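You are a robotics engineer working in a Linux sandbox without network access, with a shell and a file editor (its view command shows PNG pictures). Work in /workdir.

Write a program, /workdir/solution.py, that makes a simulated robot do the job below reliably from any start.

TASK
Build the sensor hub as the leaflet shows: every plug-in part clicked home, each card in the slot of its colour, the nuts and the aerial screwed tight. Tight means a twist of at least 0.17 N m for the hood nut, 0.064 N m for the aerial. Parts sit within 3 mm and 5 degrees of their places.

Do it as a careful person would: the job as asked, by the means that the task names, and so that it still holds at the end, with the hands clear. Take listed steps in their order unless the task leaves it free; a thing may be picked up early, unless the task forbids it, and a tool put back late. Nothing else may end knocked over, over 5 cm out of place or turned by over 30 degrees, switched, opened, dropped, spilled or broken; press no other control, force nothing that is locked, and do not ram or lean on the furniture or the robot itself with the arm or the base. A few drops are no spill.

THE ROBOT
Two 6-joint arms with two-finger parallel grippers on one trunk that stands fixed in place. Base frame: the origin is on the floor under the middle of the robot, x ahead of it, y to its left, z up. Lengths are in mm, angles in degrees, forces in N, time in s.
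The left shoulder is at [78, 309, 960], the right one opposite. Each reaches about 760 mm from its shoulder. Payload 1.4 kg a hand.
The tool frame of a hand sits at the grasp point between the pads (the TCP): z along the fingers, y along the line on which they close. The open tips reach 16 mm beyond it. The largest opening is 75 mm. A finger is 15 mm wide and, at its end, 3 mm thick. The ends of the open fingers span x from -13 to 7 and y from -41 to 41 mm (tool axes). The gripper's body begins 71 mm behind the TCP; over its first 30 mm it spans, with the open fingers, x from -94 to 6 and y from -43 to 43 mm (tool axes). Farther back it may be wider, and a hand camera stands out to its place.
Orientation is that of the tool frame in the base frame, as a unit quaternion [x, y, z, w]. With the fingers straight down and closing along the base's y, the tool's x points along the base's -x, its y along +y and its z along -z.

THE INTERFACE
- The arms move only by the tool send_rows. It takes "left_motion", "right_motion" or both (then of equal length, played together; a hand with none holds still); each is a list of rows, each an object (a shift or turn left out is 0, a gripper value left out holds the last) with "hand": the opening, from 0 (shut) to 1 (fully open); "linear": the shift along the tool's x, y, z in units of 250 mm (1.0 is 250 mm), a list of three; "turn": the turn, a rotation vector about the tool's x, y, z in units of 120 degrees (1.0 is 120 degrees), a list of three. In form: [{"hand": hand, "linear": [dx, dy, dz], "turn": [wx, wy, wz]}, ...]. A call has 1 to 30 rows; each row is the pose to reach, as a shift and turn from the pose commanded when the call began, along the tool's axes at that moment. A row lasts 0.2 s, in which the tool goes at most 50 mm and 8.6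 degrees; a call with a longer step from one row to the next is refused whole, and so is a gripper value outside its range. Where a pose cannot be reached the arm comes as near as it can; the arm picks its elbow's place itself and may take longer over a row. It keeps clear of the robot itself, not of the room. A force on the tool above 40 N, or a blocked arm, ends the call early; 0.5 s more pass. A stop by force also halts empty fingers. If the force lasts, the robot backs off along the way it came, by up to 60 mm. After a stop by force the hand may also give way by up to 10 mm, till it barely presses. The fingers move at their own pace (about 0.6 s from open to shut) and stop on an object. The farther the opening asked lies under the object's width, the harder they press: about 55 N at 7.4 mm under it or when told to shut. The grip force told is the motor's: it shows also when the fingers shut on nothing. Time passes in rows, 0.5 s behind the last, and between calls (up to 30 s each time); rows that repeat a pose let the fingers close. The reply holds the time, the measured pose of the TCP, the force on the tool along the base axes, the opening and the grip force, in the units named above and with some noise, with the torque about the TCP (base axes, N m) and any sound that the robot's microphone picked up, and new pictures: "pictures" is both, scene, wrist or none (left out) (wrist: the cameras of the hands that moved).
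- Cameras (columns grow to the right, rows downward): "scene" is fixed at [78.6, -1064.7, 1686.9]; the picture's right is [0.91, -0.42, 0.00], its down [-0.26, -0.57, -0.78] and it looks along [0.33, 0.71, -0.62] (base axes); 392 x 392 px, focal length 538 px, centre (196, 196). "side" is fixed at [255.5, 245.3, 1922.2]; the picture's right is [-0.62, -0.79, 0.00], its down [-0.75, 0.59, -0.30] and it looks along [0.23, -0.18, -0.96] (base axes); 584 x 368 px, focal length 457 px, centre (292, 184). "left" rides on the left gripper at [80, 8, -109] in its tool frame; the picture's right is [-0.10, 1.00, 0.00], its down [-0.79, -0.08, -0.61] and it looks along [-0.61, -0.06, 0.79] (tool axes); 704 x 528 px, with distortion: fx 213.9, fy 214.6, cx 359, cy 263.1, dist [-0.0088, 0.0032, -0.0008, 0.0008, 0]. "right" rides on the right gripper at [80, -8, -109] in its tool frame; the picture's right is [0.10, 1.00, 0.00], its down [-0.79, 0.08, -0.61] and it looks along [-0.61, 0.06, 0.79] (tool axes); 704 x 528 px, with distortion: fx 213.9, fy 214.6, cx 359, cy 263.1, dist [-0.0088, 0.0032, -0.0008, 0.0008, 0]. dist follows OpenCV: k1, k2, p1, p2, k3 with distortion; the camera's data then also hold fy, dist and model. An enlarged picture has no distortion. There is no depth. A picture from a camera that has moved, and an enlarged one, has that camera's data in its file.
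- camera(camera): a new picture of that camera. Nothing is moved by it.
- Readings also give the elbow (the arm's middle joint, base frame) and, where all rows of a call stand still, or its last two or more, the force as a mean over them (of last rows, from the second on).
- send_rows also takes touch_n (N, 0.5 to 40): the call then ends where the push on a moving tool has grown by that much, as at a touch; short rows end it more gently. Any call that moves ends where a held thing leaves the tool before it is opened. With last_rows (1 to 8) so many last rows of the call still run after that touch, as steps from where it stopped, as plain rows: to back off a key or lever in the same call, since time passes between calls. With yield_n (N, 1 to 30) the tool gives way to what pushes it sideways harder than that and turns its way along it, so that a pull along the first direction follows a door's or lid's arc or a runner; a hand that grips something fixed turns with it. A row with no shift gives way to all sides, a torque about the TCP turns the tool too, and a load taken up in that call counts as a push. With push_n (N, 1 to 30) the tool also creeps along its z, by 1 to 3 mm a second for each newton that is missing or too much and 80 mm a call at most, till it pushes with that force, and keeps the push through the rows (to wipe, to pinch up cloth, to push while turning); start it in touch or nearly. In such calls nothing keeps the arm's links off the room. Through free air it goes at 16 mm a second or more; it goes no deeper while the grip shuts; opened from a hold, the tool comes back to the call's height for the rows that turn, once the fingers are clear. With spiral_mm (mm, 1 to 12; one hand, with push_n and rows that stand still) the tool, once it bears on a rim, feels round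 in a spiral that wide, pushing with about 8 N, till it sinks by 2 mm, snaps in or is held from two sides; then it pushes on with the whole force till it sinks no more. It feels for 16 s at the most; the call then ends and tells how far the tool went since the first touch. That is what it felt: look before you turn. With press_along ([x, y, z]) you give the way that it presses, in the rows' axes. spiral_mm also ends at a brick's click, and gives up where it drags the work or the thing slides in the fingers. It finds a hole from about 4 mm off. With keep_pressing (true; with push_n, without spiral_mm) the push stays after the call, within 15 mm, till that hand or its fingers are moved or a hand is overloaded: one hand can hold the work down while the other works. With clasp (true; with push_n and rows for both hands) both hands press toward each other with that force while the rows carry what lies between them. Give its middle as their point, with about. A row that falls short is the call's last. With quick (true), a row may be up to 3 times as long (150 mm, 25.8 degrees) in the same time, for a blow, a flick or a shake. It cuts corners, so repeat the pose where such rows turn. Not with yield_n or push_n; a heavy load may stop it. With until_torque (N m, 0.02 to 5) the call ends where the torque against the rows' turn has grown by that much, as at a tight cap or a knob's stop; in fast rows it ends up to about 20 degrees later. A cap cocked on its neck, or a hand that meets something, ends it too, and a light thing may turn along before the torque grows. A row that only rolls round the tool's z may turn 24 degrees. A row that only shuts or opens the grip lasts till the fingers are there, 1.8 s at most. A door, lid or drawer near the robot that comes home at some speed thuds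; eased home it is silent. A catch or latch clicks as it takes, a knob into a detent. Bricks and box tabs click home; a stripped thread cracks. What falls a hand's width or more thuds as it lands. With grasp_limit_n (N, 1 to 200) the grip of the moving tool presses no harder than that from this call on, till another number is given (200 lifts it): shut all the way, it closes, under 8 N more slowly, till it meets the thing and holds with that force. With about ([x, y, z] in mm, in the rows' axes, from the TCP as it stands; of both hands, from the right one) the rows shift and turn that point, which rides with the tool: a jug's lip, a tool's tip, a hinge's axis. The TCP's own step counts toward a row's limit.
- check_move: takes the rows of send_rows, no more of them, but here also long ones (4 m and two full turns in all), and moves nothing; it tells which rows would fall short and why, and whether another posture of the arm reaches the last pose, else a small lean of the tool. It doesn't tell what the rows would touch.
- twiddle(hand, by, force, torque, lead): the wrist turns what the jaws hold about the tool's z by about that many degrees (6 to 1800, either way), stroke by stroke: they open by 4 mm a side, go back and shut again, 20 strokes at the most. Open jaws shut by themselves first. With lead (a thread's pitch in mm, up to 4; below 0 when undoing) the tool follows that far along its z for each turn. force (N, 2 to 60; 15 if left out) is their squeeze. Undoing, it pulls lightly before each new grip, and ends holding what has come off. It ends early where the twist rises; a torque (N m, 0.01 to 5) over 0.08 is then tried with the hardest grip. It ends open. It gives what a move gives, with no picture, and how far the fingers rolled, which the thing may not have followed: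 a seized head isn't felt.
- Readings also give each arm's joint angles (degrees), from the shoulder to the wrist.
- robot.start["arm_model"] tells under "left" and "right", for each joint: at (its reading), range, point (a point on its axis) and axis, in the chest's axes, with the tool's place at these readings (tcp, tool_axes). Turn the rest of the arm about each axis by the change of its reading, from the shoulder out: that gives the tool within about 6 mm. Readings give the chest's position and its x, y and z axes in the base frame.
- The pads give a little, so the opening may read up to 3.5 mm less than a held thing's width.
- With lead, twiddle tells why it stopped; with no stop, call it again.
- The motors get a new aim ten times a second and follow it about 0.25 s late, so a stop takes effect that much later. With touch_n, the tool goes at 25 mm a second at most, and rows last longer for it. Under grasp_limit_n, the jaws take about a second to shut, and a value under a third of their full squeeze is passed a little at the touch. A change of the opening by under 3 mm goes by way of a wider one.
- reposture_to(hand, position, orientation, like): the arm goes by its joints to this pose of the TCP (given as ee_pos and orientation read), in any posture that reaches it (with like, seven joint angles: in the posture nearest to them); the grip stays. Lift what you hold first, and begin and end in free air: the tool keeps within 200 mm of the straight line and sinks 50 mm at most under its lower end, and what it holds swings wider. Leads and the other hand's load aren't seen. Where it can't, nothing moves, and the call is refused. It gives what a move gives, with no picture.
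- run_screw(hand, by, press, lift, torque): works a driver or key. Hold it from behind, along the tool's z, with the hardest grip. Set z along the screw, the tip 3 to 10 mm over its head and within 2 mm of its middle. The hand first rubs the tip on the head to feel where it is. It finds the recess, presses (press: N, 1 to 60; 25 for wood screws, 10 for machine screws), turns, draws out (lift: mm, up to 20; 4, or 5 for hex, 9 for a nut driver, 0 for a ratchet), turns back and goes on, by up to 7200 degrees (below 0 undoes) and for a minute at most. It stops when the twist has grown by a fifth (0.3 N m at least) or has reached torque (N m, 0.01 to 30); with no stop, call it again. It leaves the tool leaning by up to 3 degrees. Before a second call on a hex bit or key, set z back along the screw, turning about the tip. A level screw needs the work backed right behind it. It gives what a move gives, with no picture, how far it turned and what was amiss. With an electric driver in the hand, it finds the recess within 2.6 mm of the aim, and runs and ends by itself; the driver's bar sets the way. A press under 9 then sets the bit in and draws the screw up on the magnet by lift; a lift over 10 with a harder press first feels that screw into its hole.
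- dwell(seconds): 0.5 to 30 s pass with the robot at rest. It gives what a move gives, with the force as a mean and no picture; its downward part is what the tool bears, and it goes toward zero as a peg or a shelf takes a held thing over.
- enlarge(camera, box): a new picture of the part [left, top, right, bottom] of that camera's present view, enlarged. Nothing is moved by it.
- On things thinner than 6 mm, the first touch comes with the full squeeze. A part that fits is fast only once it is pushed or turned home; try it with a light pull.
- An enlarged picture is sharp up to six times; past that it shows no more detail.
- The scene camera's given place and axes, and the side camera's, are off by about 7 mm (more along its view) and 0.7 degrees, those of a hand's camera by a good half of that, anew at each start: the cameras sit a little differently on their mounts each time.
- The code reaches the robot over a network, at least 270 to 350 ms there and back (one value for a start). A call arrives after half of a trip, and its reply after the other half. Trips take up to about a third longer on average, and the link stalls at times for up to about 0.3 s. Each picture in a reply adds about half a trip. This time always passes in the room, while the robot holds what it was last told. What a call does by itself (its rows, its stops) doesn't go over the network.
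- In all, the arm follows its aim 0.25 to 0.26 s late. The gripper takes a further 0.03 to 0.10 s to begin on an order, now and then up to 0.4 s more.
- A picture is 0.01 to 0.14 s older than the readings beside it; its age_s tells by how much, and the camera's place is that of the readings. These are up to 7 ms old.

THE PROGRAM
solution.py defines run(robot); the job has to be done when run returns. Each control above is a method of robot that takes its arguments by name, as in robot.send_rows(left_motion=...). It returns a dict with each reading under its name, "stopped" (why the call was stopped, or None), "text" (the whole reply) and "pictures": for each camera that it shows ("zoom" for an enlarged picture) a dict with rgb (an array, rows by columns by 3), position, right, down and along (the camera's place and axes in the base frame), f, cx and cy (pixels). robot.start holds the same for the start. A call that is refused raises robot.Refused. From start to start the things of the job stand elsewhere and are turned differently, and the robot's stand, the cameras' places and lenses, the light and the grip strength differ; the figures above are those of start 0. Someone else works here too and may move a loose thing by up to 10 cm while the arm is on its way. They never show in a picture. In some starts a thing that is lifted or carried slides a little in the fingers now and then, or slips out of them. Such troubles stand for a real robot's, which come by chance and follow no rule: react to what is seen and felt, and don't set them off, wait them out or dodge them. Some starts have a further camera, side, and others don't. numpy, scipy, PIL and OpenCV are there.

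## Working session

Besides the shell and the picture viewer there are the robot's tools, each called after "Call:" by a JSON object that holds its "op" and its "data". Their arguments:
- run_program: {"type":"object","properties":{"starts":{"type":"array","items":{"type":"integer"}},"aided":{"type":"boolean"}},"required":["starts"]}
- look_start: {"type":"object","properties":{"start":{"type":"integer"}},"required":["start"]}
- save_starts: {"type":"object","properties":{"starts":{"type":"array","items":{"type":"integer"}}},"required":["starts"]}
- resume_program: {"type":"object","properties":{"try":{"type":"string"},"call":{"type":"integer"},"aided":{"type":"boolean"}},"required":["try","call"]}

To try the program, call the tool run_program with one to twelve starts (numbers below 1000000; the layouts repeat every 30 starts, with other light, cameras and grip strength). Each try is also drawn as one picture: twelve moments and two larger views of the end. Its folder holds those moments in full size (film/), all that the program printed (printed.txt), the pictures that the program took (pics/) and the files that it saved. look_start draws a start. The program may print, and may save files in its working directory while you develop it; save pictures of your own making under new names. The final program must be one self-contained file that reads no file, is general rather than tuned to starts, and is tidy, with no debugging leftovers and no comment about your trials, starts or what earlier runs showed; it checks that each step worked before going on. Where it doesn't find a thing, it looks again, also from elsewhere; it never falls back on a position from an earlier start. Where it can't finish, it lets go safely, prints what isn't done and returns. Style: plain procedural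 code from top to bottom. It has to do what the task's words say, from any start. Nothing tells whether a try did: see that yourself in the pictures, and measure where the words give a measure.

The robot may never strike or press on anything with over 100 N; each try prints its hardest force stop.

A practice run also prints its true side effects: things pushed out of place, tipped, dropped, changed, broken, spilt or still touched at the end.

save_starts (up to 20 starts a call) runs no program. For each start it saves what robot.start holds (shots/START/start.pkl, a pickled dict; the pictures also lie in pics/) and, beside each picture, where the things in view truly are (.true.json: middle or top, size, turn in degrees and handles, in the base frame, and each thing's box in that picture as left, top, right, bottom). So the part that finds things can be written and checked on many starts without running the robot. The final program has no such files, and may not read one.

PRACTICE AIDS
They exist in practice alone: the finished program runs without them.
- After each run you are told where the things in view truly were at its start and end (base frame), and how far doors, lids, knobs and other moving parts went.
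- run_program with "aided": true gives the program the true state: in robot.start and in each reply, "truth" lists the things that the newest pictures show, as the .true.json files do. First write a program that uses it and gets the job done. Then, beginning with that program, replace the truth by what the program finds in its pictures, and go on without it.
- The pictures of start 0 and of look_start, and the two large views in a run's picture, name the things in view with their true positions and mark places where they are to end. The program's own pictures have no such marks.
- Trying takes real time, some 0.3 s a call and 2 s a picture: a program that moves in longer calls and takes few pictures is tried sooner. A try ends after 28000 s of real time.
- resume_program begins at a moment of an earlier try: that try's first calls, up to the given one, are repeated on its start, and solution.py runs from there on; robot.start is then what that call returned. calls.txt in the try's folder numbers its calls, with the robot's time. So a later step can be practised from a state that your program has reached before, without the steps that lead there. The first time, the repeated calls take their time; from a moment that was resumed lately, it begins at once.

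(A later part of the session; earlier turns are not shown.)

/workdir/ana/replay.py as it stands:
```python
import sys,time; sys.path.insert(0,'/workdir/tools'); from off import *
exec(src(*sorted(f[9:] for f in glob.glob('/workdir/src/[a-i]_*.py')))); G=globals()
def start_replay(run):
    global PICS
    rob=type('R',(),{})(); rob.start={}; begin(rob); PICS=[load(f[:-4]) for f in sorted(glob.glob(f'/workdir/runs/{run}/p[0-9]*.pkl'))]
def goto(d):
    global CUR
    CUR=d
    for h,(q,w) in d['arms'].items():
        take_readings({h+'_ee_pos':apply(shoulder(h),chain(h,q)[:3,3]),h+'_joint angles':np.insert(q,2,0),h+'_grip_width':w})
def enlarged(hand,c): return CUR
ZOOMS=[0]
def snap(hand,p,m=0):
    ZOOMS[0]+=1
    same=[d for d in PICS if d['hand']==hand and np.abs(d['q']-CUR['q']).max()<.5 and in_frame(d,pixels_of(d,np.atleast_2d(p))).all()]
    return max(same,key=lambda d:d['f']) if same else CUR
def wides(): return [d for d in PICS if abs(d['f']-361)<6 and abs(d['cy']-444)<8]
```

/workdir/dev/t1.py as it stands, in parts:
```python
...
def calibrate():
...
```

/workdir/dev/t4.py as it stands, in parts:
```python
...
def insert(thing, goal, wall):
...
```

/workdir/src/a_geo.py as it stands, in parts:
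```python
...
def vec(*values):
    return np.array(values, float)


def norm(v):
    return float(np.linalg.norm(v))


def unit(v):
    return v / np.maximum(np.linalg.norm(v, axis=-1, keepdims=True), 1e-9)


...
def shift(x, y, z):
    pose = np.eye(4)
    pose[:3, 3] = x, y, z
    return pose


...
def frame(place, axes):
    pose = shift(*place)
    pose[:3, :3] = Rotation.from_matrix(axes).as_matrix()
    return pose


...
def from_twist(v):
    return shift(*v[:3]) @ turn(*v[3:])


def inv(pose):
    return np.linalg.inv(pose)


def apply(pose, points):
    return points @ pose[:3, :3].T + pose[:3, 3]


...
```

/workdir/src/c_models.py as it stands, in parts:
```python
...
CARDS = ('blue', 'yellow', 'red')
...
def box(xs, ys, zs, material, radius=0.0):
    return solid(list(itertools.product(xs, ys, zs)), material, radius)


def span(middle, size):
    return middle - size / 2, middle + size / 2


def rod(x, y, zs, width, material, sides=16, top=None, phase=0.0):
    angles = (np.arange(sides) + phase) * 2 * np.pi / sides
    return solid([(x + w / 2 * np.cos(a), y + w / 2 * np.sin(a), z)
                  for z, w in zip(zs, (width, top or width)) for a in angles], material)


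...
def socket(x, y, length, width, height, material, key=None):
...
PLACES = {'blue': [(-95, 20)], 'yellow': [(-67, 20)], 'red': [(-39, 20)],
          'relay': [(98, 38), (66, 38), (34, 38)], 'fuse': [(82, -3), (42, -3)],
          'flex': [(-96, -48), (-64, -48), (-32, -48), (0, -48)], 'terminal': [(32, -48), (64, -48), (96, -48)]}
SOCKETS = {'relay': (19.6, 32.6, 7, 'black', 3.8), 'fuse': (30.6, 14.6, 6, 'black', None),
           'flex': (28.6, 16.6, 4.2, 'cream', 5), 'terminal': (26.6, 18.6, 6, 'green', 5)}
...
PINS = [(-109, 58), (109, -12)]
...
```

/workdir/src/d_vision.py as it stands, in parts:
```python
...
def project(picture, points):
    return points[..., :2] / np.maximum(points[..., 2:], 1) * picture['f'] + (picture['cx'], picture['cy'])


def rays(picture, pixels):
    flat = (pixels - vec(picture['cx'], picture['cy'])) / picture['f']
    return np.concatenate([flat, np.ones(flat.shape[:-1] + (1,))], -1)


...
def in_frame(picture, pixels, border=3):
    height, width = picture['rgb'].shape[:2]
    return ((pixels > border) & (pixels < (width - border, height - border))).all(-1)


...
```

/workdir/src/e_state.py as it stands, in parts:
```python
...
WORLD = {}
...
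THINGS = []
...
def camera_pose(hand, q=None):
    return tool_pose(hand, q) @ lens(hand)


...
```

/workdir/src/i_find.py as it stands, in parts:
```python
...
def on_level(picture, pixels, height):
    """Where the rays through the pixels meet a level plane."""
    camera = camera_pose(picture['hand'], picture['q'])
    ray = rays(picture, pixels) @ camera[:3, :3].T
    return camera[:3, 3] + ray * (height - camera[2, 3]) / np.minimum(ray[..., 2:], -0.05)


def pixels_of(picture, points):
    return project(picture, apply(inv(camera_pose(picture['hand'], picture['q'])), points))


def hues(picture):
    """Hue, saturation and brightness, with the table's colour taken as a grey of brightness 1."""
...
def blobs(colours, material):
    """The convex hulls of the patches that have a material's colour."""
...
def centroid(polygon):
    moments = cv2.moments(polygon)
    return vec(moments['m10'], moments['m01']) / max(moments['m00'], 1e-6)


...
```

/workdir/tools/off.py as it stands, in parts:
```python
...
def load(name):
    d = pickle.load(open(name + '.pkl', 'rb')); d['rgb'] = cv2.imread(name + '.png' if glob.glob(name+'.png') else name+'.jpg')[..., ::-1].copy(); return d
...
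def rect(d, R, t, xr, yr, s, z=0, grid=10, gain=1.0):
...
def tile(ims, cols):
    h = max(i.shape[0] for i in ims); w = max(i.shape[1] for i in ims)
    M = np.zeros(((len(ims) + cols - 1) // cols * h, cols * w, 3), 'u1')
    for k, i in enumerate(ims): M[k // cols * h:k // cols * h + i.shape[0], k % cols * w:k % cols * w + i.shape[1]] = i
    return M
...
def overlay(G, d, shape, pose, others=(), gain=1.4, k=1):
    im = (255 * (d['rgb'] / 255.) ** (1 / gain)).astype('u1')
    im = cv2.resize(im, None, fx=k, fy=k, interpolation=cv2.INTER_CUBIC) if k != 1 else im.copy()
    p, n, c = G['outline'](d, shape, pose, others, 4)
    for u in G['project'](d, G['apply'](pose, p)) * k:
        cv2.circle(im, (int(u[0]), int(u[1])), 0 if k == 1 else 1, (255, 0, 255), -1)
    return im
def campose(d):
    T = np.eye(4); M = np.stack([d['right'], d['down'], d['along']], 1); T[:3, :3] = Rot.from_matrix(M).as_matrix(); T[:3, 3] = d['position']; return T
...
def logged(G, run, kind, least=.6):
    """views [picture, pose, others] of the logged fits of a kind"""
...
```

View /workdir/v/a.png

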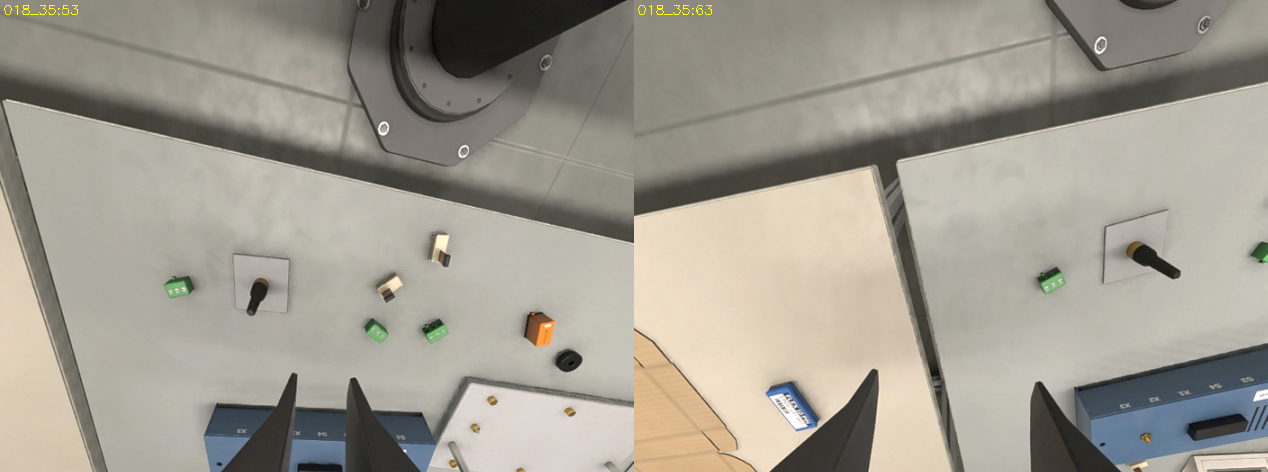

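View /workdir/v/b.png

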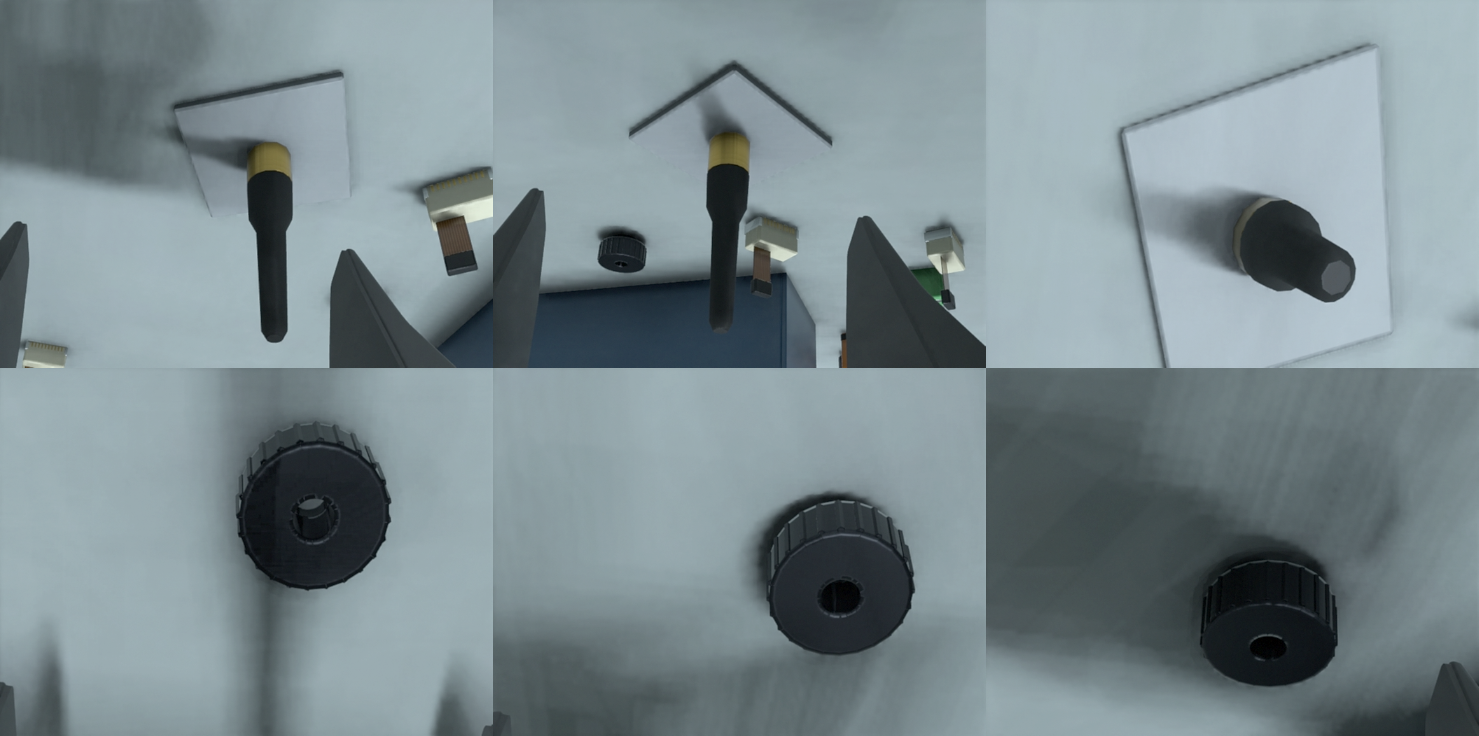

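```bash
cd /workdir && export OMP_NUM_THREADS=1 OPENBLAS_NUM_THREADS=1; cat > ana/aer2.py <<'E'
exec(open('/workdir/ana/replay.py').read())
def make(P):
    return [rod(0,0,(0,P['g']),P['wg'],'gold'),rod(0,0,(P['g'],P['s']),P['ws'],'black'),rod(0,0,(P['s'],P['t']),P['ws'],'black',top=P['wr']),
            rod(0,0,(P['t'],P['h']-2),P['wr'],'black',top=P['wt']),rod(0,0,(P['h']-2,P['h']),P['wt'],'black',top=P['wt']-3)]
from scipy.optimize import least_squares
for run in ('018_start35','018_start34','018_start30','018_start31','018_start36'):
    start_replay(run); w,a,t,_=pickle.load(open(f'/workdir/runs/{run}/ck_end.pkl','rb')); WORLD.update(w); THINGS[:]=t
    obs=[]
    for d in wides():
        if d['hand']!='right': continue
        goto(d); col=hues(d)
        for hull in blobs(col,'black'):
            p=on_level(d,centroid(hull),775); a=cv2.contourArea(hull)*(apply(inv(camera_pose(d['hand'],d['q'])),p)[2]/d['f'])**2
            golds=[centroid(g) for g in blobs(col,'gold') if cv2.pointPolygonTest(hull,tuple(map(float,centroid(g))),True)>-6]
            if 280<p[0]<560 and -520<p[1]<-240 and 150<a<1200 and golds:
                far=hull[np.argmax(np.linalg.norm(hull-golds[0],axis=1))]
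                obs.append((d,golds[0],far,hull)); print(run,d['n'],on_level(d,golds[0],748).round(),round(a))
    if len(obs)>=2:
        for k in (1,2):
            r=least_squares(lambda x: np.concatenate([pixels_of(o[0],x)-o[k] for o in obs]),vec(400,-380,760)); print('  ',k,r.x.round(1),np.abs(r.fun).max().round(1))
E
python3 ana/aer2.py
```

```text
018_start35 50 [ 376. -308.  748.] 334
018_start35 63 [ 372. -314.  748.] 587
   1 [ 376.4 -310.5  742.4] 2.4
   2 [ 378.6 -297.9  797.9] 7.1
018_start30 61 [ 520. -369.  748.] 761
018_start31 52 [ 364. -325.  748.] 150
018_start31 65 [ 364. -327.  748.] 773
   1 [ 364.6 -326.1  746.5] 0.1
   2 [ 360.1 -311.4  792.1] 22.2
018_start36 54 [ 404. -240.  748.] 751
018_start36 60 [ 402. -245.  748.] 566
   1 [ 407.  -244.   739.8] 1.4
   2 [ 405.3 -242.7  824.4] 1.3
```

```bash
cd /workdir && export OMP_NUM_THREADS=1 OPENBLAS_NUM_THREADS=1; cat > ana/aer3.py <<'E'
import sys; sys.path.insert(0,'/workdir/tools'); from off import *
exec(HEAD); G=globals()
from scipy.optimize import least_squares
def make(P):
    return [rod(0,0,(0,P['g']),P['wg'],'gold'),rod(0,0,(P['g'],P['s']),P['ws'],'black'),rod(0,0,(P['s'],P['t']),P['ws'],'black',top=P['wr']),
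            rod(0,0,(P['t'],P['h']-2),P['wr'],'black',top=P['wt']),rod(0,0,(P['h']-2,P['h']),P['wt'],'black',top=P['wt']-3)]
D=[load(f'/workdir/runs/004_start1/aer{i}') for i in range(3)]
# plate corners (top face), base centre, tip centre, in 0.7-scaled tile px
U=[np.array([(175,108),(342,75),(350,196),(212,215),(269,153),(274,335)])/.7,
   (np.array([(629,134),(735,65),(832,141),(0,0),(728,143),(720,323)])-(493,0))/.7,
   (np.array([(1123,130),(1376,47),(1392,331),(0,0),(0,0),(1337,275)])-(986,0))/.7]
for d,u in zip(D,U):
    C=campose(d); print(C[:3,3],d['f'])
    for k in range(6):
        if u[k,0]>0:
            r=rays(d,u[k])@C[:3,:3].T; print('  ',k,(C[:3,3]+r*((743 if k<5 else 824)-C[2,3])/r[2]).round(1))
E
python3 ana/aer3.py; grep -n "aer" dev/e*.py | head; grep -i -n "aerial\|anten\|nut" runs/004_start1/printed.txt | head -5 | cut -c1-300
```

```text
[ 230.4 -378.1  907.4] 851.4
   0 [ 368.1 -358.7  743. ]
   1 [ 342.6 -309.2  743. ]
   2 [ 394.5 -282.1  743. ]
   3 [ 419.6 -332.6  743. ]
   4 [ 380.2 -320.8  743. ]
   5 [ 373.2 -324.8  824. ]
[ 318.8 -510.1  881.4] 851.4
   0 [ 415.1 -335.5  743. ]
   1 [ 364.5 -362.3  743. ]
   2 [ 339.1 -312.5  743. ]
   4 [ 378.7 -320.6  743. ]
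   5 [ 372.6 -338.8  824. ]
[ 365.6 -364.6  994.2] 1271.8
   0 [ 366.7 -355.5  743. ]
   1 [ 341.9 -306.4  743. ]
   2 [ 390.7 -280.6  743. ]
   5 [ 377.  -319.9  824. ]
dev/e2.py:24:    views('right', 'aer', (370, -333, 770), [(200, 0, 20, 10, 4), (200, 60, 30, 10, 4), (220, 0, 0, 35, 6)])
```

```bash
cd /workdir && export OMP_NUM_THREADS=1 OPENBLAS_NUM_THREADS=1; cat >> ana/aer3.py <<'E'
PL=np.array([(-28,-28,0),(28,-28,0),(28,28,0),(-28,28,0),(0,0,76.)])
views=[]
for d,u in zip(D,U):
    C=campose(d); best=None
    ks=[k for k in (0,1,2,3) if u[k,0]>0]
    def res(x,o): 
        T=inv(C)@shift(380,-320,743)@from_twist(x[:6]); return np.r_[(project(d,apply(T,PL[[o[k] for k in ks]+[4]]))-u[ks+[5]]).ravel(),x[3:5]*.3]
    r=min([least_squares(res,vec(0,0,0,0,0,y),args=(o,)) for o in ([0,1,2,3],[3,2,1,0]) for y in range(0,360,90)],key=lambda r:r.cost); print(r.cost,r.x)
    views.append([d,inv(C)@shift(380,-320,743)@from_twist(r.x)])
P=dict(g=12,wg=14.5,s=28,ws=14.5,t=35,wr=9.4,wt=7.9,h=76)
for _ in range(2): calibrate(G,make,P,views,['g','wg','s','ws','t','wr','wt','h'],hold=(.4,.4,.3,.3,.3,.3))
out('a',tile([overlay(G,v[0],make(P),v[1])[:, 100:600] for v in views],3))
E
python3 ana/aer3.py | tail -8
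```

```text
   5 [ 377.  -319.9  824. ]
3.845558741100759 [ -0.46  -1.39   1.79  -0.18  -1.7  117.45]
2.7880016121446576 [  -3.23   -4.67    0.53    0.45    0.78 -152.66]
4.723636485090993 [ -0.98   2.54  -3.51  -1.07  -0.83 117.18]
share 0.93 share 0.78 share 0.69 
g=13.42, wg=15.09, s=27.51?, ws=15.34, t=34.85?, wr=9.76, wt=8.00, h=75.86
share 0.94 share 0.73 share 0.85 
g=13.40, wg=15.19, s=27.93, ws=15.40, t=34.46?, wr=9.85, wt=7.96, h=75.81
```

View /workdir/v/a.png

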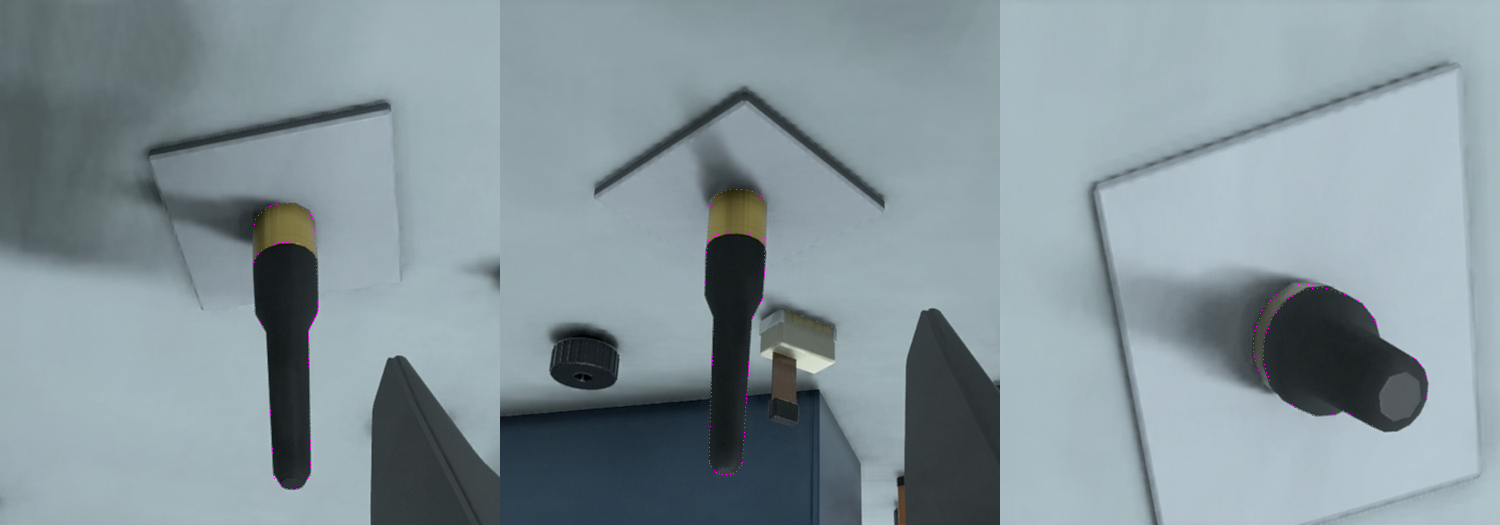

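```bash
cd /workdir && export OMP_NUM_THREADS=1 OPENBLAS_NUM_THREADS=1; cat > ana/faces.py <<'E'
import sys; sys.path.insert(0,'/workdir/tools'); from off import *
exec(HEAD); G=globals()
ims=[]
V=[v for k in CARDS for v in logged(G,'018',k,.7) if v[0]['f']>600]
for sgn in (1,-1):
    n=0
    for d,T,o in V:
        eye=unit(inv(T)[:3,3])
        if eye[0]*sgn>.7 and n<4:
            F=T@frame(vec(sgn*.7,0,0),np.array([[0,0,sgn],[sgn,0,0],[0,1,0.]])); n+=1
            ims.append(rect(d,F[:3,:3],F[:3,3],(-32,32),(-4,48),5.5,gain=1.4)); print(sgn,d['name'])
    ims+=[0*ims[0]]*(4-n)
n=0
for d,T,o in logged(G,'018','fuse',.7):
    if d['f']>600 and unit(inv(T)[:3,3])[2]>.8 and n<4: ims.append(rect(d,T[:3,:3],T[:3,3],(-16,16),(-10,10),11,z=18,grid=5,gain=1.4)); n+=1
out('a',tile(ims,4))
E
python3 ana/faces.py
```

```text
1 018_start30/p0025
1 018_start31/p0044
1 018_start34/p0025
1 018_start35/p0030
-1 018_start34/p0026
-1 018_start36/p0046
-1 018_start36/p0011
-1 018_start38/p0031
```

View /workdir/v/a.png

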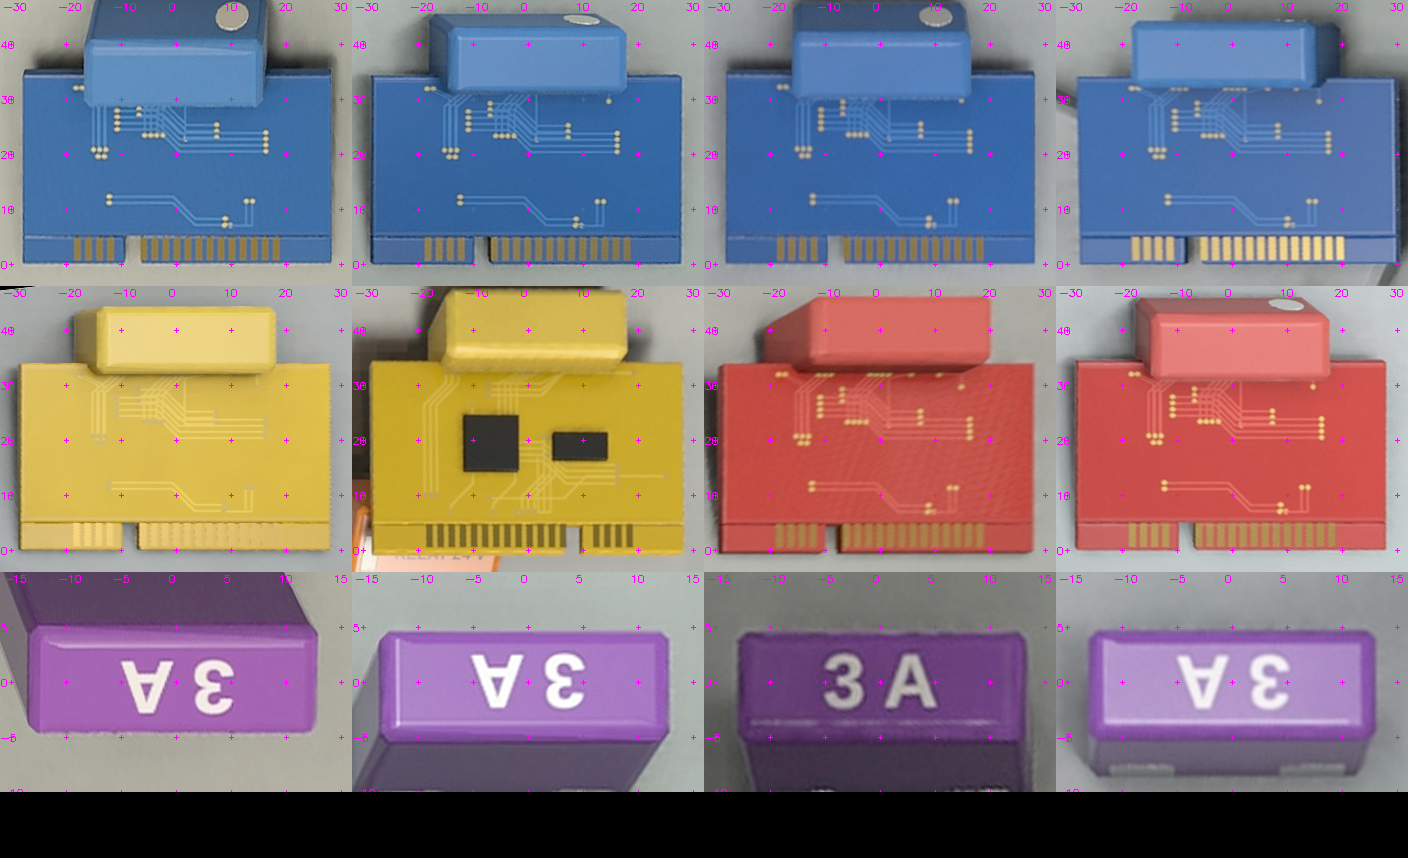

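```bash
cd /workdir && export OMP_NUM_THREADS=1 OPENBLAS_NUM_THREADS=1; ls v | head -80; ls runs/002_start0 runs/003_start0 | head -80; cat > ana/slot.py <<'E'
import sys; sys.path.insert(0,'/workdir/tools'); from off import *
exec(HEAD); G=globals()
V=[v for r in ('017','016','015') for v in logged(G,r,'board',.7)]
R=[]
for d,T,o in V:
    p=apply(T,vec(-67,20,7)); eye=unit(inv(T)[:3,3]-(-67,20,0))
    if in_frame(d,project(d,p),40): R.append((d['f']/p[2]*eye[2]**3,d,T))
R.sort(key=lambda r:-r[0])
out('a',tile([rect(d,T[:3,:3],T[:3,3],(-112,-22),(-20,60),5,z=7.6,gain=1.8) for s,d,T in R[:3]],3)); print([(r[0],r[1]['name']) for r in R[:3]])
E
python3 ana/slot.py
```

```text
a.png
b.png
cal16left.png
cal16right.png
cal4left.png
cal4right.png
cal7left.png
cal7right.png
cal8left.png
cal8right.png
map14.png
runs/002_start0:
calls.txt
film
film.png
pics
printed.txt
s_board.png
s_cards.png
s_chassis.png
s_hood.png
s_leaf.png
s_small.png
solution.py
z_board.png
z_chassis.png
z_hood.png
z_leaf.png
z_leaf1.png
z_leaf2.png
z_leaf3.png
z_leaf4.png

runs/003_start0:
F0.pkl
F0.png
F20.pkl
F20.png
F75.pkl
F75.png
G1.pkl
G1.png
G1b.pkl
G1b.png
G2.pkl
G2.png
G2b.pkl
G2b.png
G3.pkl
G3.png
L0.pkl
L0.png
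Lside.pkl
Lside.png
Rscene.pkl
Rscene.png
calls.txt
film
film.png
log.pkl
pics
printed.txt
solution.py
[(np.float64(3.0578659985784133), '017_start16/p0046'), (np.float64(3.039509918864806), '016_start16/p0046'), (np.float64(3.0393800228331354), '017_start16/p0178')]
```

View /workdir/v/a.png

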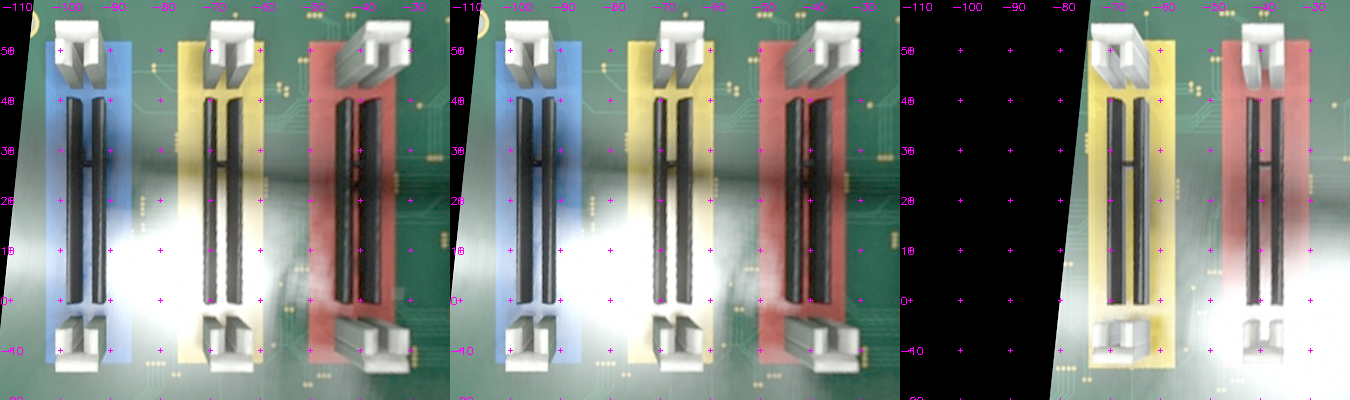

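```bash
cd /workdir && export OMP_NUM_THREADS=1 OPENBLAS_NUM_THREADS=1; cat >> ana/slot.py <<'E'
def make(P):
    shape = [box((-115, 115), (-65, 65), (-1.6, 0), 'pcb'), box((-14, 8), (-11.5, 27.5), (0, P['hh']), 'black', 1),
             box(span(-3, 18.5), span(8, 7.5), (P['hh'], P['hh']+.05), 'white')]
    shape += [rod(x, y, (0, 0.05), 7.7, 'gold') for x, y in PINS]
    shape += [box(span(x, 7.8), span(-31, 4.4), (0, 1), 'black') for x in range(-100, 100, 32)]
    for colour in CARDS:
        x, y = PLACES[colour][0]; y=P['y']
        shape += [box(span(x, P['pw']), span(y, P['pl']), (0, 0.05), colour), box(span(x, P['rw']), span(y, P['rl']), (0, P['rh']), 'black')]
        shape += [box(span(x, P['gw']), span(y + side * P['gy'], P['gl']), (0, P['gh']), 'white') for side in (-1, 1)]
    return shape + [body for kind in SOCKETS for x, y in PLACES[kind] for body in socket(x, y, *SOCKETS[kind])]
P=dict(hh=24.4,y=20,pw=18.6,pl=69.3,rw=7,rl=42,rh=7.6,gw=7.7,gy=28.3,gl=6.6,gh=20)
V=[v for r in ('017_start16','018') for v in logged(G,r,'board',.75) if in_frame(v[0],project(v[0],apply(v[1],vec(-67,20,7))),60) and v[0]['f']/v[1][2,3]>1.7]
print(len(V)); V=V[::max(1,len(V)//14)]
calibrate(G,make,P,V,list(P))
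out('a',tile([overlay(G,v[0],make(P),v[1],v[2]) for v in V[:4]],2))
E
python3 ana/slot.py | tail -3
```

```text
13
share 0.89 share 0.84 share 0.85 share 0.76 share 0.79 share 0.84 share 0.84 share 0.78 share 0.81 share 0.81 share 0.81 share 0.79 share 0.80 
hh=24.38, y=20.22, pw=18.69, pl=69.37, rw=6.69, rl=40.44, rh=7.43, gw=7.93, gy=28.15, gl=7.32, gh=20.04
```

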